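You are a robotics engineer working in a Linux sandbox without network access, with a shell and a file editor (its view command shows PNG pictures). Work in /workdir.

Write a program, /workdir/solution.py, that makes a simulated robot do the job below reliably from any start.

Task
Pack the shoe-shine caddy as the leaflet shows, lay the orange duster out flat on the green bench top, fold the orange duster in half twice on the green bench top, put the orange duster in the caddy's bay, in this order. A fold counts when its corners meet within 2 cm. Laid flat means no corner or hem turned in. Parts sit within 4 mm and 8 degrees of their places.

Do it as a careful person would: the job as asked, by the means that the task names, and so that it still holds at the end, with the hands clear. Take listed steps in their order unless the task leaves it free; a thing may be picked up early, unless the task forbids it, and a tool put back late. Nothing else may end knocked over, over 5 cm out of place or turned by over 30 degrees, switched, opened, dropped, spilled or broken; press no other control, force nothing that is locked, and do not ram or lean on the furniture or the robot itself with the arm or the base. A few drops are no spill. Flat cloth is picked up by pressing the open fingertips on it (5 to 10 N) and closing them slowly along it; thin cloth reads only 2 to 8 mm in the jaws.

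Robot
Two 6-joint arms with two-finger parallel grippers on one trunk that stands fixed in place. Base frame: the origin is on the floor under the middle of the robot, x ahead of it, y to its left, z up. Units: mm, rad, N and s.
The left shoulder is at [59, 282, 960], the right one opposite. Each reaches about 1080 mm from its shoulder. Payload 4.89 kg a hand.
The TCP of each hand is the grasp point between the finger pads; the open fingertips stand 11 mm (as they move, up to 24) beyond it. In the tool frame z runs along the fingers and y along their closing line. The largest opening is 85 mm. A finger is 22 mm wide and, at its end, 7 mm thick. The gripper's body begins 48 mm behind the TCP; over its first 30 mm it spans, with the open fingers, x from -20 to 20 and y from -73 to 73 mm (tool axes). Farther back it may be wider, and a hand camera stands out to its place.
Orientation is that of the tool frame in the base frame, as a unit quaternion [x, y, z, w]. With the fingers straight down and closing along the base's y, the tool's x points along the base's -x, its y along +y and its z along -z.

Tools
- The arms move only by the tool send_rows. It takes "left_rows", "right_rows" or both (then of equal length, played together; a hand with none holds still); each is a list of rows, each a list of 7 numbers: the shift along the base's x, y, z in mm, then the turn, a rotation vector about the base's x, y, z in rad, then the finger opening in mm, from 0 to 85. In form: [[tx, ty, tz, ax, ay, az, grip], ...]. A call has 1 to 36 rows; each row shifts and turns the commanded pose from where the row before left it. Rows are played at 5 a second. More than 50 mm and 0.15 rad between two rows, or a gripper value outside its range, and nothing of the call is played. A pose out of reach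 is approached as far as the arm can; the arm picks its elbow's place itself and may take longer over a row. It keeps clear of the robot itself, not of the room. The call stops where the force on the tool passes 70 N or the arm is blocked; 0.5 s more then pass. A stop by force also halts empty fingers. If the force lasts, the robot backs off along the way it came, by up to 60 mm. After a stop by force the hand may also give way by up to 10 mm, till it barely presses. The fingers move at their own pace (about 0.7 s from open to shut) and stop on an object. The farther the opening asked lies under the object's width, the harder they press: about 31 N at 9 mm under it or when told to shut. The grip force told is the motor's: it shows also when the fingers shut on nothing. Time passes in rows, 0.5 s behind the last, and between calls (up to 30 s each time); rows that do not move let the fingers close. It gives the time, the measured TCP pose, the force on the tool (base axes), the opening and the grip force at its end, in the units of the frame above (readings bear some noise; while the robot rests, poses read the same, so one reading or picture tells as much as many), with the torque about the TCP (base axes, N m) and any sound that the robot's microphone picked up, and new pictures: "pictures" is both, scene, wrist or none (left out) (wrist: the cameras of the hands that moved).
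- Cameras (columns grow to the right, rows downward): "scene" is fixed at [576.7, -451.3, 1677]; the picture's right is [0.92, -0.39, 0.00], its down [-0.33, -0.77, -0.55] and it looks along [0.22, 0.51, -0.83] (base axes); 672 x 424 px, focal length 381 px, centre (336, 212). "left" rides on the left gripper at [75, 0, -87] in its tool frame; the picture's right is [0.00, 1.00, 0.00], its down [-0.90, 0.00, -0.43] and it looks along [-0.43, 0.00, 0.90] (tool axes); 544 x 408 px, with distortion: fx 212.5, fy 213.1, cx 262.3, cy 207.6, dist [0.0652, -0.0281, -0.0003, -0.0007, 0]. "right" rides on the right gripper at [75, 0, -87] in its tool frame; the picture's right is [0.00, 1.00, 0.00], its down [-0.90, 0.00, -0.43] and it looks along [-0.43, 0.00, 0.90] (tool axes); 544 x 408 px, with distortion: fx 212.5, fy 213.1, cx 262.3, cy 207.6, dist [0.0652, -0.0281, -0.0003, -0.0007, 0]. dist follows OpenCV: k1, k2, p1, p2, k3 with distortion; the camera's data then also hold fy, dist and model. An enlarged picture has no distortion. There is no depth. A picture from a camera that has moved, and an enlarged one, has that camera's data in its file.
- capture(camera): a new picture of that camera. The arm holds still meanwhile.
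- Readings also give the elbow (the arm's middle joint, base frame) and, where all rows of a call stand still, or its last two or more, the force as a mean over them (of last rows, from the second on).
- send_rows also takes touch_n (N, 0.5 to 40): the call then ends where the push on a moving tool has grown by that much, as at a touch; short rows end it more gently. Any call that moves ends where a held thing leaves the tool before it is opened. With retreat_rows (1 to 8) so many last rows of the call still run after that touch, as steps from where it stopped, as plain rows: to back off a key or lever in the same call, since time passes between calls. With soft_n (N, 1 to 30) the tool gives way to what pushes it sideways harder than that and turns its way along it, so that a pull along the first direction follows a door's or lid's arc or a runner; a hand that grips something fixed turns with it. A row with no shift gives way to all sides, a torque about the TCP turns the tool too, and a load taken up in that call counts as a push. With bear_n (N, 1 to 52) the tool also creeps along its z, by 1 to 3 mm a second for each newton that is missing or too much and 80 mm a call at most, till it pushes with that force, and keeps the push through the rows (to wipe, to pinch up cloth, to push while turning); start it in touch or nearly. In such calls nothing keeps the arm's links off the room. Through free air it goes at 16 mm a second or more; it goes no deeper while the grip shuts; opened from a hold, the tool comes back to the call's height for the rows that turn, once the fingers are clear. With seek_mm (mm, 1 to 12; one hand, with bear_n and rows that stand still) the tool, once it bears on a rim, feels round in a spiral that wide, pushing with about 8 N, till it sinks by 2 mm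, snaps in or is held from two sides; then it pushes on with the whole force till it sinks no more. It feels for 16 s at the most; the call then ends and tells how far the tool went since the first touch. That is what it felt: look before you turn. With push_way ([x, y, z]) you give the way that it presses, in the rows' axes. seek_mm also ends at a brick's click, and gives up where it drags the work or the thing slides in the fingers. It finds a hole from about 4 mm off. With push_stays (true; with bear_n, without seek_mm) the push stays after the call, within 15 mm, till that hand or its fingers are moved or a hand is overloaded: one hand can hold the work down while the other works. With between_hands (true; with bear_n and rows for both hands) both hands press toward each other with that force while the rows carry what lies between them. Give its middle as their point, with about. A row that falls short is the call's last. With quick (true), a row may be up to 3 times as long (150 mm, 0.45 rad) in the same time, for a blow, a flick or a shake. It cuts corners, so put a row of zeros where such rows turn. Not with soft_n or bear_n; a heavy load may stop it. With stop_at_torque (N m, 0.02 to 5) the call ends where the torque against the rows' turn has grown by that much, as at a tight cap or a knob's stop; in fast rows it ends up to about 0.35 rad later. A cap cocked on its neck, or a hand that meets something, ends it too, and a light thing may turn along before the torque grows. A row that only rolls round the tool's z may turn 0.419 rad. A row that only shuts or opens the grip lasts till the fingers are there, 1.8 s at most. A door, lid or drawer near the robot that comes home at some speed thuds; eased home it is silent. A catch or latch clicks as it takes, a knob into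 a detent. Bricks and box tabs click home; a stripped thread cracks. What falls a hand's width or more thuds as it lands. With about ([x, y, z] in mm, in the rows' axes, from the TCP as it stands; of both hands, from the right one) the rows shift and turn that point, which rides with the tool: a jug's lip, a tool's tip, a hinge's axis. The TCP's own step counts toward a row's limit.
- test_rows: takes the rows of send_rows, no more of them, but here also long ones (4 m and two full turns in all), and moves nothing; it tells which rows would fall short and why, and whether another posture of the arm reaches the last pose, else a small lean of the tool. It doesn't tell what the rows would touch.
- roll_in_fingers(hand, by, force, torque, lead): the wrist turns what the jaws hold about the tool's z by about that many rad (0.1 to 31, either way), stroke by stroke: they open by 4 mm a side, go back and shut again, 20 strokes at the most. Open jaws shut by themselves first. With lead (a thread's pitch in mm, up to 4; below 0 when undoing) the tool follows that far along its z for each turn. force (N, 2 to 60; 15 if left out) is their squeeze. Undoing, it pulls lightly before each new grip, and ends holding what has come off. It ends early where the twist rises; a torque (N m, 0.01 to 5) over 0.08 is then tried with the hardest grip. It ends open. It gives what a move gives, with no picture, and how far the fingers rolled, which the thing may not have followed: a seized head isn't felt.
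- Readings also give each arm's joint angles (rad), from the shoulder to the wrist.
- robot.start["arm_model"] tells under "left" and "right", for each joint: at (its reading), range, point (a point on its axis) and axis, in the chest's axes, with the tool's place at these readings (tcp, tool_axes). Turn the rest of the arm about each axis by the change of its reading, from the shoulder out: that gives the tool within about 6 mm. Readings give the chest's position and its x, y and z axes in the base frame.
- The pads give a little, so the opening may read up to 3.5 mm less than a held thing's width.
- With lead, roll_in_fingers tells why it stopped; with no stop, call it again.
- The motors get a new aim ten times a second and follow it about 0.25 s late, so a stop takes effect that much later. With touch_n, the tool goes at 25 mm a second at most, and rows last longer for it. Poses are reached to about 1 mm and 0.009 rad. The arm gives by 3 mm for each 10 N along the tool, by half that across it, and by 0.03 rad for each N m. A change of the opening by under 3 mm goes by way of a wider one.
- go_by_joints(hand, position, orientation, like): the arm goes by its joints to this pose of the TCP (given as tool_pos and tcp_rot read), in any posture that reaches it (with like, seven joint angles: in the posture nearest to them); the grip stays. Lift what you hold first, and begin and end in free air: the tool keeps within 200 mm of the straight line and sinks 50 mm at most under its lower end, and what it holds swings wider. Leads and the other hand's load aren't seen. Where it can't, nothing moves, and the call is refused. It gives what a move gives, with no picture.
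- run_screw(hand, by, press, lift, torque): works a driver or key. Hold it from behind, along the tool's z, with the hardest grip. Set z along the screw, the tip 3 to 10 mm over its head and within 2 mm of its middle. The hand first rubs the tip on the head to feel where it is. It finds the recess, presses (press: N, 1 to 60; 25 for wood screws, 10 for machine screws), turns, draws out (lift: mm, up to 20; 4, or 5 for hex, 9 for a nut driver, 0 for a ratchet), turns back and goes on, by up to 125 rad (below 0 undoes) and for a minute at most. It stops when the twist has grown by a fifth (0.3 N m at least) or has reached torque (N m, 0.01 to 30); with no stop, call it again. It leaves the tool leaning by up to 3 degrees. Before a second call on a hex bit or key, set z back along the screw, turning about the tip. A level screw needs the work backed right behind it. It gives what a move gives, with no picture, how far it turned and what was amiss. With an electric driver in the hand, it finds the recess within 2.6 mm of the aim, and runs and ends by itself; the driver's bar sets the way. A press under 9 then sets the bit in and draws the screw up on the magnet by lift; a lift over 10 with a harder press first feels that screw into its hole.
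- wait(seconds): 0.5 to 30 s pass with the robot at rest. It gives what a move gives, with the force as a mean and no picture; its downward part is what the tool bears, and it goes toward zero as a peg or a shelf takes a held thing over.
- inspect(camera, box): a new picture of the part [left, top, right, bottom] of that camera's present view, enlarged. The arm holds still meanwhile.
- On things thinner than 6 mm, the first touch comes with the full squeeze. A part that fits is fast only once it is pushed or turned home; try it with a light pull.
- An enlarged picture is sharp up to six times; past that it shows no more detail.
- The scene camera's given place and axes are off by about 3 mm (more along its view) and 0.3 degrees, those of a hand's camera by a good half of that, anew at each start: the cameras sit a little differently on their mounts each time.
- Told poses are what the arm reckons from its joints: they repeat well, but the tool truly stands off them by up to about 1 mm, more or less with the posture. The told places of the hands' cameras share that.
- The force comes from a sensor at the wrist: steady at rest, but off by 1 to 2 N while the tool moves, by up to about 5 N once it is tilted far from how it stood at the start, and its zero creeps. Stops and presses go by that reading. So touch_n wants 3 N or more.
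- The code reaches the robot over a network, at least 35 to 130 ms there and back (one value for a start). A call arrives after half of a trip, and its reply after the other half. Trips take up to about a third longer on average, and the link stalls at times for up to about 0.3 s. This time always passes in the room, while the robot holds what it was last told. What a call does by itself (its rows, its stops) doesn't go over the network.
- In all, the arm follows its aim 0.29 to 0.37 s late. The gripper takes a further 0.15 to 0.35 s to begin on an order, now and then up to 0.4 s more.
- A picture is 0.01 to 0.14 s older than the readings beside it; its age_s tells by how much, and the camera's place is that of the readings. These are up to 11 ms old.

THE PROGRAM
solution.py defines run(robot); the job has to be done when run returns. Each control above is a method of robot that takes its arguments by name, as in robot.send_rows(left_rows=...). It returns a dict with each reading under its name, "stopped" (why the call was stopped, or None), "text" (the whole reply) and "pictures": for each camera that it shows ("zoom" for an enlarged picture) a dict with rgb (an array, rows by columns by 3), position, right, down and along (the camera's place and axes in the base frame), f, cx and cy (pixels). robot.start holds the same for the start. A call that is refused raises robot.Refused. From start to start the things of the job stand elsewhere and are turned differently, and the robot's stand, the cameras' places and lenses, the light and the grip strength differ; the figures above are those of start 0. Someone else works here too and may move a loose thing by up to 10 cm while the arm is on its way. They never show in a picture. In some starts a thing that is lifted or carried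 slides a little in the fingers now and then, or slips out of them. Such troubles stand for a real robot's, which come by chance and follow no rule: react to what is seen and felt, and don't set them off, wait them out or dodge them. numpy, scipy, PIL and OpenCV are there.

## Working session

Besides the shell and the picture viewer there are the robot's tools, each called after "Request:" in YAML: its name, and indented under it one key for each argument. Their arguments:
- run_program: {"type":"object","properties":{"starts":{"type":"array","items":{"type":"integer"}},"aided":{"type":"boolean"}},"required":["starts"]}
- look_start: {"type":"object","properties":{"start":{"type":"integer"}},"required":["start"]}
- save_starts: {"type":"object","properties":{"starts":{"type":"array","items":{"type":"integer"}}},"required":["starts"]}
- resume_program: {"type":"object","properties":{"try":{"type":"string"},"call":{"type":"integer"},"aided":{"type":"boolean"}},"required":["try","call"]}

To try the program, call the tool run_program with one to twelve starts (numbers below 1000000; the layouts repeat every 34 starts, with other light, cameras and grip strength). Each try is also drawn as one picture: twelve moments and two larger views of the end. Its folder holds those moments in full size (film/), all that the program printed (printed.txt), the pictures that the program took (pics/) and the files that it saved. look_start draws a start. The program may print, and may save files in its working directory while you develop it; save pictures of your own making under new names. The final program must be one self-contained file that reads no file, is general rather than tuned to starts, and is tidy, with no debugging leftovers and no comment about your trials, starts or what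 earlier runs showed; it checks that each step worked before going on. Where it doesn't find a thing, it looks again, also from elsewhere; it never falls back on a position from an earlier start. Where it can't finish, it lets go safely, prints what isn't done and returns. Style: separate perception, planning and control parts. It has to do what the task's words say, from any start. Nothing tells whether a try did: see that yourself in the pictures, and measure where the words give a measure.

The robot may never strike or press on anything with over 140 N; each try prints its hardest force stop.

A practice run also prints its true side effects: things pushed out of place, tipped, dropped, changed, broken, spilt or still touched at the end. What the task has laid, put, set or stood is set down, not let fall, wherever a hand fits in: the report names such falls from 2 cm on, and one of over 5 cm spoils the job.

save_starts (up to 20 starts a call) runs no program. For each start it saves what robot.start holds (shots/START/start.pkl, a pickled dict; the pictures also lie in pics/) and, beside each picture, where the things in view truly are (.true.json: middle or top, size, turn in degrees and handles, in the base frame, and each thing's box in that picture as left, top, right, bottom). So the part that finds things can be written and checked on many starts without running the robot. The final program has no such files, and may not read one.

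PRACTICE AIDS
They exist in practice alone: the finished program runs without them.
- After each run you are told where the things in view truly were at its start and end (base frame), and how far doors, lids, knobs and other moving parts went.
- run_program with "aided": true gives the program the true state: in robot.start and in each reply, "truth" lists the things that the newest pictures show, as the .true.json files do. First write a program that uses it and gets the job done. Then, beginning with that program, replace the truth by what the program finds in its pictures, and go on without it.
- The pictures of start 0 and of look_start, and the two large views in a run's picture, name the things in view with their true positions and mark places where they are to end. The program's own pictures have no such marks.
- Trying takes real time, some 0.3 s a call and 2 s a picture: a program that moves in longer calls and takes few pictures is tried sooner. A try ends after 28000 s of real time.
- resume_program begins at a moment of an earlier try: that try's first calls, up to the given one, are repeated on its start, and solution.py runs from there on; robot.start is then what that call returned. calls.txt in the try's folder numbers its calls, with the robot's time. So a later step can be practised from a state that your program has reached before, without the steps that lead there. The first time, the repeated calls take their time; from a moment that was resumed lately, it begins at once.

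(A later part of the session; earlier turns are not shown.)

```bash
cd /workdir; cat src/b_shapes.py src/c1_see.py
```

```text
# ======================================================================================
# Known shapes and colours
# ======================================================================================

# Brightness, red over green and blue over green: logarithms, counted from the bench's.
COLOURS = {
    "green": (0.0, 0.0, 0.0), "wood": (0.42, 0.32, -0.08), "cream": (0.65, 0.23, 0.15),
    "black": (-1.15, 0.27, 0.17), "brown": (-0.45, 0.82, -0.38), "red": (-0.55, 1.35, 0.14),
    "blue": (-0.45, -0.12, 0.70), "orange": (-0.05, 0.98, -0.72),
}
# Upright sides are lit by the green bench.
DAUBER_SIDES = {"black": (-1.8, 0.03, 0.0), "brown": (-1.07, 0.7, -0.45), "cream": (0.25, 0.24, 0.0)}


@dataclass(frozen=True)
class Kind:
    """A kind of part. Its frame is in the middle of its foot; the last piece is its top."""
    name: str
    colours: tuple
    size: tuple
    pieces: tuple
    grips: tuple  # heights over the foot that the fingertips may reach down to
    holes: tuple  # in the caddy's frame

    @property
    def cap(self):
        return self.pieces[-1]

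    @property
    def round(self):
        return self.cap.half_length == self.cap.half_width

    @property
    def foot(self):
        length, width = np.array(self.size) / 2
        return Prism(length, width, 0.0, self.cap.high, width * self.round)

    @property
    def bulk(self):
        """Prisms that enclose the part, each from the foot up."""
        if self is not DAUBER:
            return [replace(self.foot, high=self.cap.high + 1)]
        return [replace(self.foot, high=self.cap.low + 1), Prism.disc(self.cap.rounding + 0.6, 0, self.cap.high + 1)]

    def width_at(self, grip):
        return 2 * max(piece.half_width for piece in self.bulk if piece.high > grip)


BRUSH = Kind("buffing brush", ("black", "brown"), (95, 30),
             (Prism(47.3, 15, 0, 17, 1.5), Prism(46.5, 14, 20, 35, 3.5)), (14, 19), ((157, 55), (157, -55)))
POT = Kind("cream pot", ("blue", "red"), (36, 36),
           (Prism.disc(16.5, 0.5, 10), Prism.disc(17.3, 10, 28), Prism.disc(17.7, 35, 46.5)), (22, 33),
           ((102, 86), (102, -86)))
DAUBER = Kind("dauber", ("black", "brown", "cream"), (24, 24),
              (Prism.disc(12, 0, 15), Prism.disc(12, 34, 39), Prism.disc(10.2, 40, 55.3)), (30, 42),
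              ((102, 40), (102, 0), (102, -40)))
TIN = Kind("wax tin", ("black", "brown", "cream"), (52, 52),
           (Prism.disc(25.5, 0, 15), Prism.disc(26, 16, 25.5)), (13,), ((35, 72), (35, 0), (35, -72)))
LEAFLET_ORDER = (BRUSH, POT, DAUBER, TIN)

# The caddy's frame is in the middle of its foot, x running from the bay to the holes.
CADDY_FLOOR, CADDY_TOP = 12.0, 22.0
HOLE_PLAY = 1.0
HOLE_BLOCK = Prism.box((-1, 185), (-120, 120), (0, CADDY_TOP))
BAY_BLOCK = Prism.box((-185, -1), (-120, 120), (0, 36))
BAY = Prism.box((-178, -8), (-113, 113), (0, CADDY_FLOOR))
BAY_WALLS = tuple(Prism.box(xs, ys, (0, 36)) for xs, ys in (
    ((-185, -178), (-120, 120)), ((-8, -1), (-120, 120)),
    ((-185, -1), (-120, -113)), ((-185, -1), (113, 120))))

# The room's frame is at the front right corner of the bench top.
FAR = 3000.0
BENCH_SIZE = np.array([710.0, 1390.0])
BENCH_TOP = Prism.box((-FAR, FAR), (-FAR, FAR), (-FAR, 0))
WALLS = (Prism.box((-FAR, FAR), (-FAR, -130), (0, FAR)), Prism.box((BENCH_SIZE[0], FAR), (-FAR, FAR), (0, FAR)))
WALL_SHELF = Prism.box((-FAR, -265), (-FAR, 12), (640, FAR))
LEAFLET_WIDTH, LEAFLET_SLOPE = 420.0, 0.48

DUSTER_SIDE = 270.0

FINGER_HALF = 11.0


def fingertip(width):
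    """How far the fingertips stand beyond the TCP."""
    return float(np.interp(width, (0, 28, 40, 56, 70, 85), (24, 23.5, 22.3, 20, 16.5, 11)))


def finger_pieces(width):
    """The fingers and the palm, in the tool frame."""
    tip, pad = fingertip(width), width / 2
    one_side = ((11, (pad, pad + 7), (tip - 37, tip)), (11, (pad, pad + 14), (tip - 38, tip - 7)),
                (14, (pad + 2, pad + 31), (tip - 57, tip - 38)), (19.5, (8, pad + 12), (-90, tip - 46)),
                (9, (pad + 12, max(pad + 29, 62)), (-92, tip - 57)))
    return [Prism.box((-half, half), side * np.array(ys), zs)
            for half, ys, zs in one_side for side in (-1, 1)] + [Prism.box((-18, 18), (-38, 38), (-100, -44))]


WRIST_PIECES = (Prism.disc(38, -230, -92), Prism.box((58, 98), (-15, 15), (-124, -78)),
                Prism.box((-58, -33), (-19, 19), (-129, -78)))
# The whole hand more roughly, with z running from the fingers to the wrist.
HAND_BULK = (Prism.box((-14, 14), (-42, 42), (-24, 15)), Prism.box((-20, 20), (-64, 64), (15, 92)),
             Prism.disc(42, 78, 230), Prism.box((-98, 58), (-19, 19), (78, 129)))
TRUNK = (np.eye(4), Prism.box((-200, 130), (-480, 480), (0, 960)))
CAMERA_IN_TOOL = np.array([75.0, 0.0, -87.0])


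# ======================================================================================
# Perception: colours and outlines
# ======================================================================================

class Sight(View):
    """A view in which each pixel is weighed against the known colours."""

    @cached_property
    def tones(self):
        """Each pixel in the measures of COLOURS."""
        rgb = cv2.GaussianBlur(self.rgb.astype(np.float32), (0, 0), 0.7)
        red, green, blue = np.moveaxis(rgb, -1, 0)
        bench = (green > 1.1 * red) & (green > 1.06 * blue) & (green > 35)
        base = np.median(rgb[bench], 0) if bench.mean() > 0.01 else np.array([100.0, 125.0, 97.0])
        logs = np.log(rgb + 8) - np.log(base + 8)
        return np.dstack([logs.mean(2), logs[..., 0] - logs[..., 1], logs[..., 2] - logs[..., 1]]
                         ).astype(np.float32)

    @cached_property
    def likeness(self):
        """For each known colour, how surely each pixel is of it, from 0 to 1."""
        odds = {name: np.exp(-0.5 * colour_misfit(self.tones, name)) for name in COLOURS}
        total = sum(odds.values()) + 1e-3
        return {name: (odd / total).astype(np.float32) for name, odd in odds.items()}


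def colour_misfit(tones, name):
    """How ill tones fit a colour that shade may darken and gloss may take part of the way to cream."""
    matt = np.float32(COLOURS[name])
    slack = 0.07 + 0.11 * np.hypot(*matt[1:])
    misfits = []
    for gloss in (0.0,) if name in ("wood", "cream", "orange") else (0.0, 0.25, 0.5):
        light, red, blue = np.moveaxis(tones - matt - gloss * (np.float32(COLOURS["cream"]) - matt), -1, 0)
        misfits.append((light / np.where(light < 0, 0.45, 0.3)) ** 2
                       + (red ** 2 + blue ** 2) / slack ** 2 + 2 * gloss)
    return np.minimum.reduce(misfits)


def colour_map(sights, points, colour):
    """How surely the points are of a colour in every sight that shows them; NaN where none does."""
    maps = [np.where(sight.shows(points), sight.sample(sight.likeness[colour], points), np.nan)
            for sight in sights]
    return np.fmin.reduce(maps)


def top_map(sights, points, colour):
    """How surely the points lie on something of a colour. Gloss only adds light, so the colour is
    judged in the sight that shows each point darkest."""
    lights = np.array([np.where(sight.shows(points), sight.sample(sight.tones[..., 0], points), np.inf)
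                       for sight in sights])
    colours = np.array([colour_map([sight], points, colour) for sight in sights])
    bare = np.fmax.reduce([colour_map([sight], points, "green") for sight in sights])
    return (1 - bare) * np.take_along_axis(colours, lights.argmin(0)[None], 0)[0]


def search_shape(shown, grid, shape, yaws, allowed=True):
    """Where a flat shape best fills a colour map and its surroundings don't: score, place, yaw."""
    reach = int((np.hypot(shape.half_length, shape.half_width) + 6 * grid.step) / grid.step)
    offsets = (np.stack(np.indices((2 * reach + 1,) * 2), -1) - reach) * grid.step
    seen, shown = np.isfinite(shown).astype(np.float32), np.nan_to_num(shown).astype(np.float32)

    def mean_over(kernel):
        kernel = (kernel / kernel.sum()).astype(np.float32)
        total, share = (cv2.filter2D(image, -1, kernel, borderType=cv2.BORDER_CONSTANT)
                        for image in (shown, seen))
        return total / np.maximum(share, 0.7)

    best = (-1.0, None, 0.0)
    for yaw in yaws:
        beyond = shape.side_distance(offsets @ turn2(yaw)) / grid.step
        score = np.where(allowed, mean_over(beyond < -0.5) - mean_over((beyond > 1) & (beyond < 5)), -1.0)
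        cell = np.unravel_index(score.argmax(), score.shape)
        if score[cell] > best[0]:
            best = (float(score[cell]), grid.place(cell), yaw)
    return best


def line_points(view, frame, corners, hidden):
    """Points along the convex outline of some corners, and its outward normals in the picture."""
    pixels = view.project(out_of(frame, corners))
    hull = cv2.convexHull(pixels.astype(np.float32), returnPoints=False)[:, 0]
    ends = np.roll(hull, -1)
    sides = pixels[ends] - pixels[hull]
    lengths = np.linalg.norm(sides, axis=1)
    run = np.r_[0, np.cumsum(lengths)]
    marks = np.arange(0.5, run[-1], max(4.0, run[-1] / 160))
    side = np.searchsorted(run, marks) - 1
    share = ((marks - run[side]) / lengths[side])[:, None]
    points = corners[hull[side]] * (1 - share) + corners[ends[side]] * share
    normals = sides[side, ::-1] * [1, -1] / lengths[side, None]
    shown = view.shows(out_of(frame, points), hidden)
    return points[shown], normals[shown]


def outline_points(view, frame, pieces, hidden, rims=()):
    """What the view should show of a thing's outlines: those of its pieces and of some flat rims."""
    lines = [line_points(view, frame, rim, hidden) for rim in rims]
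    hidden = hidden.copy()
    eye = into(frame, view.origin)
    for piece in sorted(pieces, key=lambda piece: piece.distance(eye)):
        lines.append(line_points(view, frame, piece.corners, hidden))
        view.cover(hidden, out_of(frame, piece.corners))
    return [np.vstack(column) for column in zip(*lines)]


def nearest_edges(view, places, normals, reach):
    """The pixels where the colour changes most, up to reach mm along each normal, and mm a pixel."""
    scale = np.maximum((places - view.origin) @ view.axes[2], 1.0) / view.focal[0]
    steps = np.linspace(-1, 1, 41)
    probes = steps * (reach / scale + 1.0)[:, None]
    pixels = (view.project(places)[:, None] + probes[..., None] * normals[:, None]).astype(np.float32)
    roots = cv2.GaussianBlur(np.sqrt(view.rgb.astype(np.float32) + 8), (0, 0), 0.9)
    change = np.gradient(cv2.remap(roots, pixels[..., 0], pixels[..., 1], cv2.INTER_CUBIC), axis=1)
    change = ndimage.gaussian_filter1d(change, 1.5, axis=1)
    strength = np.abs(change.mean(2)) + 3 * change.std(2)
    best = (strength * (1 - 0.5 * steps ** 2)).argmax(1)
    return pixels[np.arange(len(best)), best], scale


def fit_outlines(views, frame_for, spread, pieces, rims=(), reaches=(4.0, 2.5, 1.5, 1.5)):
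    """Fit a thing's outlines to the views. frame_for(values, view) is its frame for some values,
    which are expected within spread of zero. Gives the values and the share of outline found."""
    values, spread = np.zeros(len(spread)), np.array(spread, float)
    for reach in reaches:
        found = []
        for view in views:
            frame = frame_for(values, view)
            points, normals = outline_points(view, frame, pieces, view.hidden, rims)
            if len(points):
                found.append((view, points, normals, *nearest_edges(view, out_of(frame, points), normals, reach)))
        if sum(len(one[1]) for one in found) < 15:
            return values, 0.0

        def gaps(values):
            return np.concatenate([np.sum((view.project(out_of(frame_for(values, view), points)) - pixels)
                                          * normals, 1) * scale for view, points, normals, pixels, scale in found])

        def misfits(values):
            gap = gaps(values) / (0.3 * reach)
            return np.r_[0.5 * np.sign(gap) * np.sqrt(np.log1p(gap ** 2)), values / spread]

        values = optimize.least_squares(misfits, values, x_scale=spread, max_nfev=20).x
    return values, float(np.mean(np.abs(gaps(values)) < np.maximum(np.concatenate([one[4] for one in found]), 0.8)))
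```

```bash
cd /workdir; cat src/c2_things.py; diff tmp/src_before_slips/c2_things.py src/c2_things.py
```

```text
# ======================================================================================
# Perception: the bench, the caddy, the leaflet and the parts
# ======================================================================================

@dataclass(eq=False)
class Part:
    kind: Kind
    colour: str
    frame: np.ndarray = None  # None while it is not known where the part is
    hole: tuple = None
    relayed: bool = False
    packed: bool = False

    @property
    def name(self):
        return f"{self.colour} {self.kind.name}"


@dataclass
class Scene:
    """What is known of the things on the bench."""
    parts: list
    caddy: np.ndarray = None
    bench: np.ndarray = None  # its front right corner
    leaflet: list = field(default_factory=list)

    @property
    def loose(self):
        return [part for part in self.parts if not part.packed]

    @property
    def missing(self):
        return {part for part in self.loose if part.frame is None}

    def on_bench(self, xy, margin=0.0):
        return np.all((xy > self.bench + margin) & (xy < self.bench + BENCH_SIZE - margin), -1)

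    def floor_at(self, xy):
        """The height of the bay's floor over the bay, else of the bench."""
        return BENCH_Z + CADDY_FLOOR * (BAY.side_distance(into(self.caddy, at(xy, 0))) < 0)

    def side_of(self, xy):
        """1 to the caddy's left, -1 to its right, 0 in line with it."""
        y = into(self.caddy, at(xy, 0))[1]
        return np.sign(y) * (abs(y) > BAY_BLOCK.half_width)

    def seat(self, part):
        """The frame of a part that sits in its hole."""
        return self.caddy @ frame_at(at(part.hole, CADDY_FLOOR), np.pi / 2)

    def things(self, but=None):
        """What stands on the bench, as frames with prisms."""
        things = list(self.leaflet)
        if self.caddy is not None:
            things += [(self.caddy, piece) for piece in (HOLE_BLOCK, BAY, *BAY_WALLS)]
        for part in self.parts:
            frame = self.seat(part) if part.packed else part.frame
            if part is not but and frame is not None:
                things += [(frame, piece) for piece in part.kind.bulk]
        return things

    def room(self):
        """The bench, the walls and the shelf; till the bench is found, as near as they can be."""
        if self.bench is None:
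            return [(frame_at(BENCH_Z * UP), BENCH_TOP), (frame_at((FAR, -495, BENCH_Z)), WALL_SHELF)]
        return [(frame_at(at(self.bench, BENCH_Z)), piece) for piece in (BENCH_TOP, WALL_SHELF, *WALLS)]


def largest_patch(mask):
    labels, count = ndimage.label(mask)
    return labels == 1 + np.bincount(labels.ravel())[1:].argmax() if count else mask


def green_area(sights, grid):
    """The part of the bench that the sights show, with all that stands on it."""
    maps = [colour_map([sight], grid.points(BENCH_Z), "green") for sight in sights]
    green = largest_patch(ndimage.binary_opening(np.fmax.reduce(maps) > 0.6, iterations=2))
    area = np.zeros(grid.shape, np.uint8)
    if green.any():
        cv2.fillConvexPoly(area, cv2.convexHull(np.argwhere(green)[:, ::-1].astype(np.int32)), 1)
    return area > 0


def find_bench(sights):
    """The bench's front right corner."""
    grid = Grid((100, -1000), (1500, 1100), 4.0)
    cells = np.argwhere(green_area(sights, grid))
    return grid.place(np.percentile(cells, 0.3, axis=0)) if len(cells) else None


def find_caddy(sight):
    """The caddy's frame and the share of its outlines that the sight bears out, or None."""
    grid = Grid((100, -800), (1400, 900), 5.0)
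    wood, green = (colour_map([sight], grid.points(BENCH_Z + CADDY_TOP), colour) for colour in ("wood", "green"))
    whole = Prism(185, 120, 0, 0)
    score, xy, yaw = search_shape(wood - green, grid, whole, np.arange(0, np.pi, np.pi / 36), green_area([sight], grid))
    if score < 0.85:
        return None
    frames = [frame_at(at(xy, BENCH_Z), wrap(yaw + turn)) for turn in (0, np.pi)]
    return fit_caddy([sight], max(frames, key=partial(dots_shown, sight)), (12.0, 8.0, 5.0, 3.0))


def dots_shown(sight, caddy):
    """How much of the tins' and pots' holes is dark, if the caddy stands so."""
    floors = np.array([Prism.disc(7, 0, 0, hole).rim(CADDY_FLOOR) for hole in (*TIN.holes, *POT.holes)])
    return np.nansum([colour_map([sight], out_of(caddy, floors), colour) for colour in ("black", "brown", "red", "blue")])


def read_dots(sights, scene):
    """Give each part the hole whose floor bears its colour."""
    patch = np.stack(np.indices((5, 5)), -1) * 2.0 - 4.0
    for kind in LEAFLET_ORDER:
        parts = [part for part in scene.parts if part.kind is kind]
        floors = [out_of(scene.caddy, np.dstack([patch + hole, np.full((5, 5), CADDY_FLOOR)]))
                  for hole in kind.holes]
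        votes = [[sum(np.nansum(colour_map([sight], floor, part.colour)) for sight in sights)
                  for floor in floors] for part in parts]
        for i, j in zip(*optimize.linear_sum_assignment(votes, maximize=True)):
            parts[i].hole = kind.holes[j]


def find_leaflet(sight, scene):
    """The leaflet and its stand as obstacles, from the line along which it meets the bench."""
    grid = Grid(scene.bench + 10, scene.bench + BENCH_SIZE - 10, 3.0)
    white = largest_patch(ndimage.binary_opening(colour_map([sight], grid.points(BENCH_Z), "cream") > 0.5))
    columns = np.flatnonzero(white.any(0))
    if len(columns) * grid.step < 200:
        return []
    front = grid.place(np.c_[white.argmax(0)[columns], columns])
    foot = max((front[np.abs((front - a) @ left_of(unit(b - a))) < 4]
                for a, b in itertools.combinations(front[::8], 2)), key=len)
    _, way, _ = fit_line(foot)
    half = max(np.ptp(foot @ way) / 2, LEAFLET_WIDTH - np.ptp(foot @ way) / 2) + 3
    frame = frame_at(at((foot[0] + foot[-1]) / 2, BENCH_Z), angle_of(way) - np.pi / 2)
    return [(frame @ frame_at(turn=(0, LEAFLET_SLOPE, 0)), Prism.box((0, 90), (-half, half), (0, 305))),
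            (frame, Prism.box((95, 200), (-half, half), (0, 170)))]


def hole_rims():
    rims = []
    for kind in LEAFLET_ORDER:
        foot = kind.foot
        length, width = foot.half_length + HOLE_PLAY, foot.half_width + HOLE_PLAY
        for hole in kind.holes:
            shape = Prism.disc(width, 0, 0, hole) if kind.round else Prism(width, length, 0, 0, 0, hole)
            rims.append(shape.rim(CADDY_TOP))
    return rims


def fit_caddy(sights, caddy, reaches=(4.0, 2.5, 1.5)):
    values, found = fit_outlines(sights, lambda values, _: nudged(caddy, *values), (8, 8, 0.05),
                                 (HOLE_BLOCK, BAY_BLOCK), hole_rims(), reaches)
    return nudged(caddy, *values), found


def fit_mount(sights, caddy):
    """How a hand's camera truly sits, from several sights of the caddy; also the caddy's frame."""
    def frame_for(values, sight):
        seen = sight.frame @ frame_at(values[3:6], turn=values[6:])
        return sight.frame @ np.linalg.inv(seen) @ nudged(caddy, *values[:3])

    values, found = fit_outlines(sights, frame_for, (8, 8, 0.05, 2, 2, 3, 0.003, 0.003, 0.003),
                                 (HOLE_BLOCK, BAY_BLOCK), hole_rims(), (6.0, 4.0, 2.5, 1.5, 1.5))
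    return frame_at(values[3:6], turn=values[6:]), nudged(caddy, *values[:3]), found


def fit_part(sights, kind, frame):
    values, found = fit_outlines(sights, lambda values, _: nudged(frame, *values),
                                 (6, 6, 1e-4 if kind.round else 0.15), kind.pieces)
    return nudged(frame, *values), found


def side_misfits(sights, frame):
    """How ill each colour of dauber fits the side of the dauber at this frame; None where no side shows."""
    points = out_of(frame, np.array([Prism.disc(9.5, 0, 0).rim(z) for z in range(4, 36, 3)]))
    tones = []
    for sight in sights:
        hidden = sight.hidden.copy()
        sight.cover(hidden, out_of(frame, DAUBER.cap.corners))
        tones += list(sight.sample(sight.tones, points)[sight.shows(points, hidden)])
    if len(tones) < 30:
        return None
    return {colour: np.linalg.norm((np.median(tones, 0) - side) / (0.5, 0.2, 0.2))
            for colour, side in DAUBER_SIDES.items()}


def find_parts(sights, scene):
    """Look for the loose parts whose place is not known, the large ones first."""
    grid = Grid(scene.bench, scene.bench + BENCH_SIZE, 2.0)

    def find_top(kind, colour):
        points = grid.points(BENCH_Z + kind.cap.high)
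        low = grid.points(BENCH_Z + 10)
        free = np.all([piece.distance(into(frame, low)) > 6 for frame, piece in scene.things()] + others, 0)
        shown = top_map(sights, points, colour)
        if kind is TIN:
            shown = np.where(np.isnan(shown), shown, ndimage.grey_closing(np.nan_to_num(shown), 5))
        yaws = [0.0] if kind.round else np.arange(0, np.pi, np.pi / 24)
        score, xy, yaw = search_shape(shown, grid, kind.cap, yaws, free)
        if score < 0.55:
            return None
        near = sorted(sights, key=lambda sight: np.linalg.norm(sight.origin[:2] - xy))[:3]
        frame, _ = fit_part(near, kind, frame_at(at(xy, BENCH_Z), yaw))
        others.append(kind.foot.distance(into(frame, low)) > 6)
        return frame

    others = [scene.on_bench(grid.points(0)[..., :2], 8)]
    for kind in (BRUSH, TIN, POT):
        for part in scene.loose:
            if part.kind is kind and part.frame is None:
                part.frame = find_top(kind, part.colour)
    daubers = [part for part in scene.loose if part.kind is DAUBER and part.frame is None]
    frames = [frame for frame in (find_top(DAUBER, "wood") for _ in daubers) if frame is not None]
    judged = [(frame, misfits) for frame in frames if (misfits := side_misfits(sights, frame))]
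    table = np.reshape([[misfits[part.colour] for part in daubers] for _, misfits in judged], (len(judged), len(daubers)))
    for i, j in zip(*optimize.linear_sum_assignment(table)):
        if table[i, j] < min(judged[i][1].values()) + 1.0:
            daubers[j].frame = judged[i][0]


def top_points(kind, frame):
    shares = np.array([0.15, 0.4, 0.85])[:, None, None]
    return out_of(frame, kind.cap.rim(0) * shares + kind.cap.high * UP)


def top_shown(sight, kind, frame):
    """How much of a part's top hides the bench at this frame; None where the sight does not reach it."""
    bare = colour_map([sight], top_points(kind, frame), "green")
    return 1 - float(np.nanmean(bare)) if np.isfinite(bare).mean() > 0.6 else None


def fit_held(sight, kind, pose, hold):
    """How a part sits in the jaws now, given as its frame in the tool frame, as hold is."""
    def fit_from(first):
        def slid(values):
            return frame_at(values[:3] + (first, 0, 0), turn=(0, values[3], 0)) @ hold

        values, found = fit_outlines([sight], lambda values, _: pose.frame @ slid(values),
                                     (2, 0.4, 1, 0.015), kind.pieces, reaches=(3.0, 2.0, 1.5))
        return slid(values), found - 0.004 * min(abs(first), 10)

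    slides = (0, -3, 3) if kind.round else np.arange(-39, 40, 3)
    return max(map(fit_from, slides), key=lambda fit: fit[1])
238c238
<             return frame_at(first + values[:3], turn=(0, values[3], 0)) @ hold
---
>             return frame_at(values[:3] + (first, 0, 0), turn=(0, values[3], 0)) @ hold
242c242
<         return slid(values), found - 0.004 * np.linalg.norm(first)
---
>         return slid(values), found - 0.004 * min(abs(first), 10)
244c244,245
<     return max((fit_from(np.array([x, 0.0, 0.0])) for x in (0, -3, 3)), key=lambda fit: fit[1])
---
>     slides = (0, -3, 3) if kind.round else np.arange(-39, 40, 3)
>     return max(map(fit_from, slides), key=lambda fit: fit[1])
```

```bash
cd /workdir; cat src/d_arm.py src/e_plan.py
```

```text
# ======================================================================================
# Planning: the arms' reach
# ======================================================================================

class Arm:
    """Closed-form kinematics of one arm, in the elbow-up posture that it starts in."""

    def __init__(self, start, hand):
        model = start["arm_model"][hand]
        points = np.array(model["point"]) + np.array(start["chest position"])
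        axes = np.array(model["axis"], float)
        self.side = axes[0, 2]
        self.base = points[0]
        across = unit(axes[1]) * self.side

        def span(a, b):
            step = points[b] - points[a]
            return np.linalg.norm(step - (step @ across) * across)

        self.upper, self.fore, self.wrist_drop = span(1, 3), span(3, 4), 100.0
        self.offset = (points[5] - points[0]) @ across
        tool_z = np.array(model["tool_axes"])[2]
        tcp = np.array(model["tcp"]) + np.array(start["chest position"])
        self.tool = (tcp - points[5]) @ tool_z
        self.limits = np.array(model["range"])[[0, 1, 3, 4, 5, 6]]

    @lru_cache(maxsize=16)
    def solve(self, pose):
        """Joint angles and joint places for a pose, or None where it is out of reach."""
        rot = pose.rot
        wrist = pose.pos - self.tool * rot[:, 2]
        level = (wrist - self.base)[:2] * [1, self.side]
        radius = np.linalg.norm(level)
        if radius < self.offset + 20:
            return None
        pan = angle_of(level) - np.arcsin(self.offset / radius)
        out = np.array([np.cos(pan), self.side * np.sin(pan), 0.0])
        across = np.array([-np.sin(pan), self.side * np.cos(pan), 0.0])
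        pitch = np.arctan2(-rot[:, 2] @ out, -rot[2, 2])
        link = np.cos(pitch) * out - np.sin(pitch) * UP
        knuckle = wrist - self.wrist_drop * link
        ahead, height = (knuckle - self.base) @ out, knuckle[2] - self.base[2]
        reach = np.hypot(ahead, height)
        cosine = (reach ** 2 - self.upper ** 2 - self.fore ** 2) / (2 * self.upper * self.fore)
        if abs(cosine) > 1:
            return None
        elbow = np.arccos(cosine)
        lift = np.arctan2(ahead, height) - np.arctan2(self.fore * np.sin(elbow),
                                                      self.upper + self.fore * cosine)
        roll = self.side * np.arctan2(np.cross(-link, rot[:, 0]) @ rot[:, 2], -link @ rot[:, 0])
        unleant = pan - self.side * pose.yaw
        joints = np.array([pan, lift, elbow, lift + elbow - pitch,
                           np.arccos(np.clip(rot[:, 2] @ across, -1, 1)),
                           unleant + wrap(roll - unleant)])
        bend = self.base + self.upper * (np.sin(lift) * out + np.cos(lift) * UP)
        places = [self.base + self.offset * across, bend + self.offset * across, bend,
                  knuckle - self.offset * across, knuckle, wrist]
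        return joints, np.array(places)

    def reaches(self, pose):
        solved = self.solve(pose)
        if solved is None:
            return False
        spare = np.array([0.05, 0.05, 0.0, 0.05, 0.2, 0.05])
        joints = solved[0]
        within = (joints > self.limits[:, 0] + spare) & (joints < self.limits[:, 1] - spare)
        return bool(within.all() and 0.28 < joints[2] < self.limits[2, 1] - 0.12)

    def pose_from(self, reading, hand):
        """The TCP's pose in a reading, its yaw counted the way the last joint is wound."""
        joints = reading[hand + "_joint angles"]
        rot = Rotation.from_quat(reading[hand + "_tcp_rot"]).as_matrix()
        return Pose.from_rot(reading[hand + "_tool_pos"], rot, self.side * (joints[0] - joints[6]))



# ======================================================================================
# Planning: clearance, looks, ways and grasps
# ======================================================================================

LINK_RADII = (66.0, 54.0, 56.0, 48.0)


def skin(piece, spacing):
    """Points over a prism's surface."""
    halves = (piece.half_length, piece.half_width)
    xs, ys, zs = [np.linspace(a, b, 2 + int((b - a) / spacing)) for a, b in
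                  [(-half, half) for half in halves] + [(piece.low, piece.high)]]
    points = np.stack(np.meshgrid(xs, ys, zs), -1).reshape(-1, 3)
    outer = np.any(np.abs(points[:, :2]) >= halves, 1) | np.isin(points[:, 2], (piece.low, piece.high))
    points = points[outer]
    if piece.rounding == piece.half_length:
        radius = np.maximum(np.linalg.norm(points[:, :2], axis=1, keepdims=True), piece.rounding)
        points[:, :2] *= piece.rounding / radius
    return points + at(piece.middle, 0)


@lru_cache
def hand_skin(width):
    fingers = finger_pieces(width)
    return np.vstack([skin(piece, 8) for piece in fingers[:4]]
                     + [skin(piece, 18) for piece in (*fingers[4:], *WRIST_PIECES)])


def gaps_to(arm, pose, width, obstacles, load=None):
    """The gap, up to 40 mm, between each obstacle and the hand, its load or the arm.
    The arm's radii hold a margin already, so its gaps count threefold."""
    if not arm.reaches(pose):
        return np.full(len(obstacles), -np.inf)
    hand = hand_skin(round(width))
    hand = out_of(pose.frame, hand if load is None else np.vstack([hand, load]))
    joints = arm.solve(pose)[1][1:]
    points = np.vstack([hand, np.linspace(joints[:-1], joints[1:], 8).reshape(-1, 3)])
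    radii = np.r_[np.zeros(len(hand)), np.tile(LINK_RADII, 8)]
    weights = np.where(radii > 0, 3.0, 1.0)
    gaps = np.full(len(obstacles), 40.0)
    for i, (frame, piece) in enumerate(obstacles):
        low = points[:, 2] - radii < frame[2, 3] + piece.high + 40
        if low.any():
            gaps[i] = ((piece.distance(into(frame, points[low])) - radii[low]) * weights[low]).min(initial=40.0)
    return gaps


def clearance(arm, pose, width, obstacles, load=None):
    return gaps_to(arm, pose, width, obstacles, load).min()


def parked_pose(arm, scene):
    """Where a hand waits on its own side: drawn back, or stretched out to keep the elbow low."""
    poses = [Pose(at(arm.base[:2] + (ahead, inward * arm.side), z))
             for ahead, inward, z in ((330, -60, 1120), (400, 40, 1080), (780, -20, 990), (480, 190, 1020))]
    return next((pose for pose in poses if clearance(arm, pose, 85, scene.room() + scene.leaflet) > 30), poses[-1])


def arm_pieces(arm, pose):
    """An arm with its hand, as obstacles for the other one."""
    upright = pose.frame @ FINGERS_DOWN
    pieces = [(upright, piece) for piece in HAND_BULK]
    places = arm.solve(pose)[1]
    for a, b, radius in zip(places, places[1:], (LINK_RADII[0], *LINK_RADII)):
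        tilt = unit(np.cross(UP, b - a)) * np.arccos(unit(b - a)[2])
        pieces.append((frame_at(a, turn=tilt), Prism.disc(radius, -radius / 2, np.linalg.norm(b - a) + radius / 2)))
    return pieces


def obstacles_for(arms, scene, hand, but=None, other_at=None):
    """All that a hand has to keep clear of while the other one is at a pose, or parked."""
    arm = arms[other(hand)]
    return scene.things(but) + scene.room() + [TRUNK] + arm_pieces(arm, other_at or parked_pose(arm, scene))


def hover(arm, pose):
    """The pose from which the hand goes straight down to this one, or None."""
    return next((above for above in (pose.moved(rise * UP) for rise in (65, 45, 30)) if arm.reaches(above)), None)


def strain(arm, pose):
    """A cost for standing near the end of the arm's reach or of the wrist's roll."""
    joints = arm.solve(pose)[0]
    return 20 * max(0.6 - joints[2], 0) + 2 * max(abs(joints[5]) - 2.2, 0) + 10 * max(0.5 - np.sin(joints[4]), 0)


def wound(arm, pose):
    """The pose with its yaw counted so that the wrist's roll is within its range."""
    pan = angle_of(pose.pos - arm.base)
    return replace(pose, yaw=pan + wrap(pose.yaw - pan + 0.25 * arm.side) - 0.25 * arm.side)


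def look_poses(arm, target, distance, obstacles, turn=0.0):
    """Poses from which the hand's camera sees a point, the steepest views first."""
    outward = unit((target - arm.base)[:2])
    for lean in sorted(np.arange(-0.6, 1.3, 0.06), key=abs):
        pose = Pose(np.zeros(3), angle_of(outward) + turn, lean * outward)
        pose = pose.moved(target - pose.rot @ (CAMERA_IN_TOOL + distance * unit((-0.06, 0, 1))))
        if clearance(arm, pose, 85, obstacles) > 25 and strain(arm, pose) < 4:
            yield wound(arm, pose)


def stations(start, way):
    """Closely spaced poses along a way."""
    for a, b in zip([start, *way], way):
        count = 1 + int(max(np.linalg.norm(b.pos - a.pos) / 25, a.turn_to(b) / 0.15))
        yield from (a.toward(b, (i + 1) / count) for i in range(count))


def way_is_clear(arm, start, way, width, obstacles, load=None, margin=12.0):
    """Whether a way keeps the margin from each obstacle, or at least the gap that its ends have."""
    first, last = (gaps_to(arm, end, width, obstacles, load) for end in (start, way[-1]))
    needed = np.minimum(np.minimum(first, last) - 1, margin) if arm.reaches(start) else np.minimum(last - 1, 5)
    return all((gaps_to(arm, pose, width, obstacles, load) > needed).all() for pose in stations(start, way))


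def hub_pose(arm, start, goal, inward=0.0):
    """A pose in free air between two others, half-way out from the shoulder."""
    middle = start.toward(goal, 0.5)
    out = turn2(inward * arm.side) @ unit((middle.pos - arm.base)[:2])
    return Pose(at(arm.base[:2] + 540 * out, 1050), middle.yaw)


def ways_between(arm, start, goal):
    """Ways for the empty hand, the simple ones first."""
    highest = max(start.pos[2], goal.pos[2])
    if min(start.pos[2], goal.pos[2]) > BENCH_Z + 150:
        yield [goal]
    for z in (highest, highest + 60, highest + 160):
        yield [start.at_height(z), goal.at_height(z), goal]
    for inward, rise in itertools.product((0.0, 0.3), (80.0, 0.0)):
        for hubs in ([(start, goal)], [(start, start), (goal, goal)]):
            yield [start.moved(rise * UP), *(hub_pose(arm, *ends, inward) for ends in hubs),
                   goal.moved(rise * UP), goal]
    chance = np.random.default_rng(0)
    for _ in range(300):
        poses = [start.toward(goal, share) for share in np.sort(chance.random(chance.integers(1, 3)))]
        yield [Pose(at(pose.pos[:2] + chance.normal(0, 130, 2), chance.uniform(900, 1120)),
                    pose.yaw + chance.normal(0, 0.3), pose.lean * chance.random()) for pose in poses] + [goal]


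def plan_way(arm, start, goal, width, obstacles):
    """Poses that lead the empty hand to the goal; the simplest clear way, or None."""
    return next((way for way in ways_between(arm, start, goal)
                 if way_is_clear(arm, start, way, width, obstacles, margin=20)), None)


def plan_carry(arm, start, goal, width, obstacles, load):
    """Poses that carry a load to the goal, keeping it upright and no higher than needed; or None."""
    def level(z, pull):
        leans = [turn2(-pose.yaw) @ pose.lean for pose in (start, goal)]
        for share in np.linspace(0, 1, 5 + int(abs(goal.yaw - start.yaw) / 0.3)):
            pose = start.toward(goal, share)
            xy = pose.pos[:2] + pull * np.sin(np.pi * share) * unit((arm.base - pose.pos)[:2])
            pose = Pose(at(xy, z), pose.yaw, turn2(pose.yaw) @ (leans[0] + share * (leans[1] - leans[0])))
            if 0 < share < 1 or arm.reaches(pose):
                yield pose

    lowest = max(start.pos[2], goal.pos[2])
    for rise, pull in itertools.product((0, 20, 45, 90), (0, 80, -80, 180)):
        way = [*level(lowest + rise, pull), goal]
        if way_is_clear(arm, start, way, width, obstacles, load):
            return way
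    return None


@dataclass(frozen=True)
class Grasp:
    """How a hand holds an upright part: the jaws close level, the fingers lean along them by pitch."""
    hand: str
    kind: Kind
    pitch: float
    grip: float
    shift: float = 0.0  # from the part's middle, along the hand's heading

    @property
    def width(self):
        return self.kind.width_at(self.grip)

    def pose(self, frame, yaw):
        depth = np.clip((self.kind.cap.high - self.grip) / 2, 6, 14)
        height = self.grip + depth * np.cos(self.pitch) + FINGER_HALF * abs(np.sin(self.pitch))
        pose = Pose(frame[:3, 3] + at(self.shift * heading(yaw), height), yaw, self.pitch * heading(yaw))
        return pose.moved((depth - fingertip(self.width)) * pose.rot[:, 2])

    @property
    def hold(self):
        """The part's frame in the tool frame."""
        return np.linalg.inv(self.pose(np.eye(4), 0.0).frame)


@dataclass
class Stand:
    """A hand at a part that stands, to take it up or to let it go."""
    grasp: Grasp
    frame: np.ndarray
    pose: Pose
    opening: float
    tip: float
    cost: float

    def carried_to(self, frame):
        """The same stand for a frame close by."""
        moved = frame @ np.linalg.inv(self.frame) @ self.pose.frame
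        return replace(self, frame=frame, pose=Pose.from_rot(moved[:3, 3], moved[:3, :3], self.pose.yaw))


def tipped(pose, frame, angle):
    """The pose changed so that a brush, instead of sitting at this frame, leans half-way in its slot."""
    if not angle:
        return pose
    edge = out_of(frame, (0, -np.sign(angle) * BRUSH.foot.half_width, 0))
    lifted = edge + 4 * UP + 0.4 * np.sign(angle) * frame[:3, 1]
    turn = frame_at(lifted, turn=angle * frame[:3, 0]) @ frame_at(-edge) @ pose.frame
    return Pose.from_rot(turn[:3, 3], turn[:3, :3], pose.yaw)


def plan_stands(arm, grasp, frame, obstacles, gaps, tips=(0.0,)):
    """The ways in which a grasp fits at a frame, best first. gaps are the wished-for gaps between
    each pad and the part, the widest first; tips are the angles that the part may lean by."""
    yaws = yaw_of(frame) + np.arange(0, 2 * np.pi, np.pi / 12 if grasp.kind.round else np.pi)
    high = [(where, piece) for where, piece in obstacles if piece.high > 100]
    near = [(where, piece) for where, piece in obstacles
            if piece.high > 100 or piece.distance(into(where, frame[:3, 3])) < 260]
    tall = [(where, piece) for where, piece in near if where[2, 3] + piece.high > frame[2, 3] + grasp.grip - 1]
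    stands = []
    for yaw, tip in itertools.product(yaws, tips):
        pose = wound(arm, tipped(grasp.pose(frame, yaw), frame, tip))
        above = arm.reaches(pose) and hover(arm, pose)
        if not above or clearance(arm, above, 60, high) < 10:
            continue
        for narrowed, gap in enumerate(gaps):
            opening = grasp.width + 2 * gap
            if clearance(arm, pose, opening, near) > 2.2:
                room = clearance(arm, pose, opening, tall)
                cost = (max(9 - room, 0) ** 2 / 4 + 2 * narrowed + 3 * grasp.pitch ** 2 + 40 * abs(tip) + 300 * tip ** 2
                        + abs(grasp.shift) / 15 + (grasp.hand == "left") + strain(arm, pose))
                stands.append(Stand(grasp, frame, pose, opening, tip, cost))
                break
    return sorted(stands, key=lambda stand: stand.cost)


def load_points(hold, kind):
    return out_of(hold, skin(kind.foot, 12))


@dataclass
class Transfer:
    """A part's trip in one hand, to its seat or to a spot where it can be taken up anew."""
    pick: Stand
    put: Stand
    seats: bool

    @property
    def cost(self):
        return self.pick.cost + self.put.cost + 0.6 * abs(self.put.pose.yaw - self.pick.pose.yaw)


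class TransferPlanner:
    """Finds the next trip of a part toward its seat."""

    PITCHES = (0.0, 0.25, -0.25, 0.45, -0.45, 0.62, -0.62, 0.8, -0.8, 1.0, -1.0)
    PICK_GAPS, PUT_GAPS = (11.0, 7.0, 4.0), (4.0, 2.5)

    def __init__(self, arms, scene, part):
        self.arms, self.scene, self.part = arms, scene, part
        self.obstacles = {hand: obstacles_for(arms, scene, hand, but=part) for hand in HANDS}
        shifts = (0.0,) if part.kind.round else (0.0, 30.0)
        self.grasps = [Grasp(hand, part.kind, pitch, grip, -shift * np.sign(pitch)) for pitch in self.PITCHES
                       for hand in HANDS for grip in part.kind.grips for shift in shifts if pitch or not shift]
        self.picks = lru_cache(lambda grasp: self.stands(grasp, part.frame, self.PICK_GAPS))
        self.seats = lru_cache(lambda grasp: self.stands(grasp, scene.seat(part), self.PUT_GAPS, seated=True))

    def stands(self, grasp, frame, gaps, seated=False):
        tips = np.arange(-12, 13) * 0.025 if seated and not grasp.kind.round else (0.0,)
        return plan_stands(self.arms[grasp.hand], grasp, frame, self.obstacles[grasp.hand], gaps, tips)

    def can_carry(self, trip):
        grasp = trip.pick.grasp
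        arm = self.arms[grasp.hand]
        return plan_carry(arm, hover(arm, trip.pick.pose), hover(arm, trip.put.pose), grasp.width,
                          self.obstacles[grasp.hand], load_points(grasp.hold, grasp.kind)) is not None

    def best_of(self, trips, tries):
        return next(filter(self.can_carry, sorted(trips, key=lambda trip: trip.cost)[:tries]), None)

    def seating_cost(self):
        best = 1e3
        for grasp in self.grasps:
            if 3 * grasp.pitch ** 2 + (grasp.hand == "left") < best - 1:
                best = min([best, *(stand.cost for stand in self.seats(grasp))])
        return best

    def direct(self):
        trips = []
        for grasp in self.grasps:
            if not trips or 6 * grasp.pitch ** 2 < min(trip.cost for trip in trips):
                trips += [Transfer(pick, put, True) for pick in self.picks(grasp)[:8]
                          for put in self.seats(grasp)[:8]]
        return self.best_of(trips, 20)

    def spots(self):
        """Free spots to stand the part on: the roomiest by the caddy's right side, then the bay."""
        scene = self.scene
        spots = out_of(scene.caddy, Grid((-180, -340), (120, -170), 30.0).points(0).reshape(-1, 3))
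        spots = spots[scene.on_bench(spots[:, :2], 55)]
        room = np.min([piece.distance(into(frame, spots + 10 * UP))
                       for frame, piece in scene.things(but=self.part)], 0)
        roomy = [i for i in np.argsort(-room)[:6] if room[i] > self.part.kind.foot.half_length + 10]
        in_bay = [out_of(scene.caddy, at(BAY.middle, CADDY_FLOOR) + (0, y, 0)) for y in (0, -35, 35)]
        return [*spots[roomy], *([] if self.part.kind is DAUBER else in_bay)]

    def by_relay(self):
        """The first of two trips, and the cost of both."""
        def cheapest(stands_for):
            grasps = [grasp for grasp in self.grasps if stands_for(grasp)]
            return sorted(grasps, key=lambda grasp: stands_for(grasp)[0].cost)[:5]

        firsts, seconds = cheapest(self.picks), cheapest(self.seats)
        best, best_cost = None, np.inf
        if not (firsts and seconds):
            return best, best_cost
        yaws = [0.0] if self.part.kind.round else np.arange(0, np.pi, np.pi / 6)
        for spot in self.spots():
            for frame in (frame_at(spot, yaw) for yaw in yaws):
                onward = [pick.cost + self.seats(grasp)[0].cost for grasp in seconds
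                          for pick in self.stands(grasp, frame, self.PICK_GAPS)[:1]]
                trips = [Transfer(pick, put, False) for grasp in firsts if onward
                         for put in self.stands(grasp, frame, self.PUT_GAPS)[:4] for pick in self.picks(grasp)[:4]]
                trip = self.best_of([trip for trip in trips if trip.cost + min(onward) < best_cost - 3], 3)
                if trip:
                    best, best_cost = trip, trip.cost + min(onward)
        return best, best_cost

    def plan(self):
        direct = self.direct()
        if direct and (direct.cost < 22 or self.part.relayed):
            return direct
        relay, cost = self.by_relay()
        return relay if relay and (direct is None or cost + 12 < direct.cost) else direct


def choose_next(arms, scene, parts):
    """Of the parts of one step, that which would be hardest to seat after the others."""
    def cost(part, others_first):
        copies = {one: replace(one, packed=one.packed or (others_first and one in parts and one is not part))
                  for one in scene.parts}
        return TransferPlanner(arms, replace(scene, parts=list(copies.values())), copies[part]).seating_cost()

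    return max(parts, key=lambda part: cost(part, True) - cost(part, False)) if len(parts) > 1 else parts[0]
```

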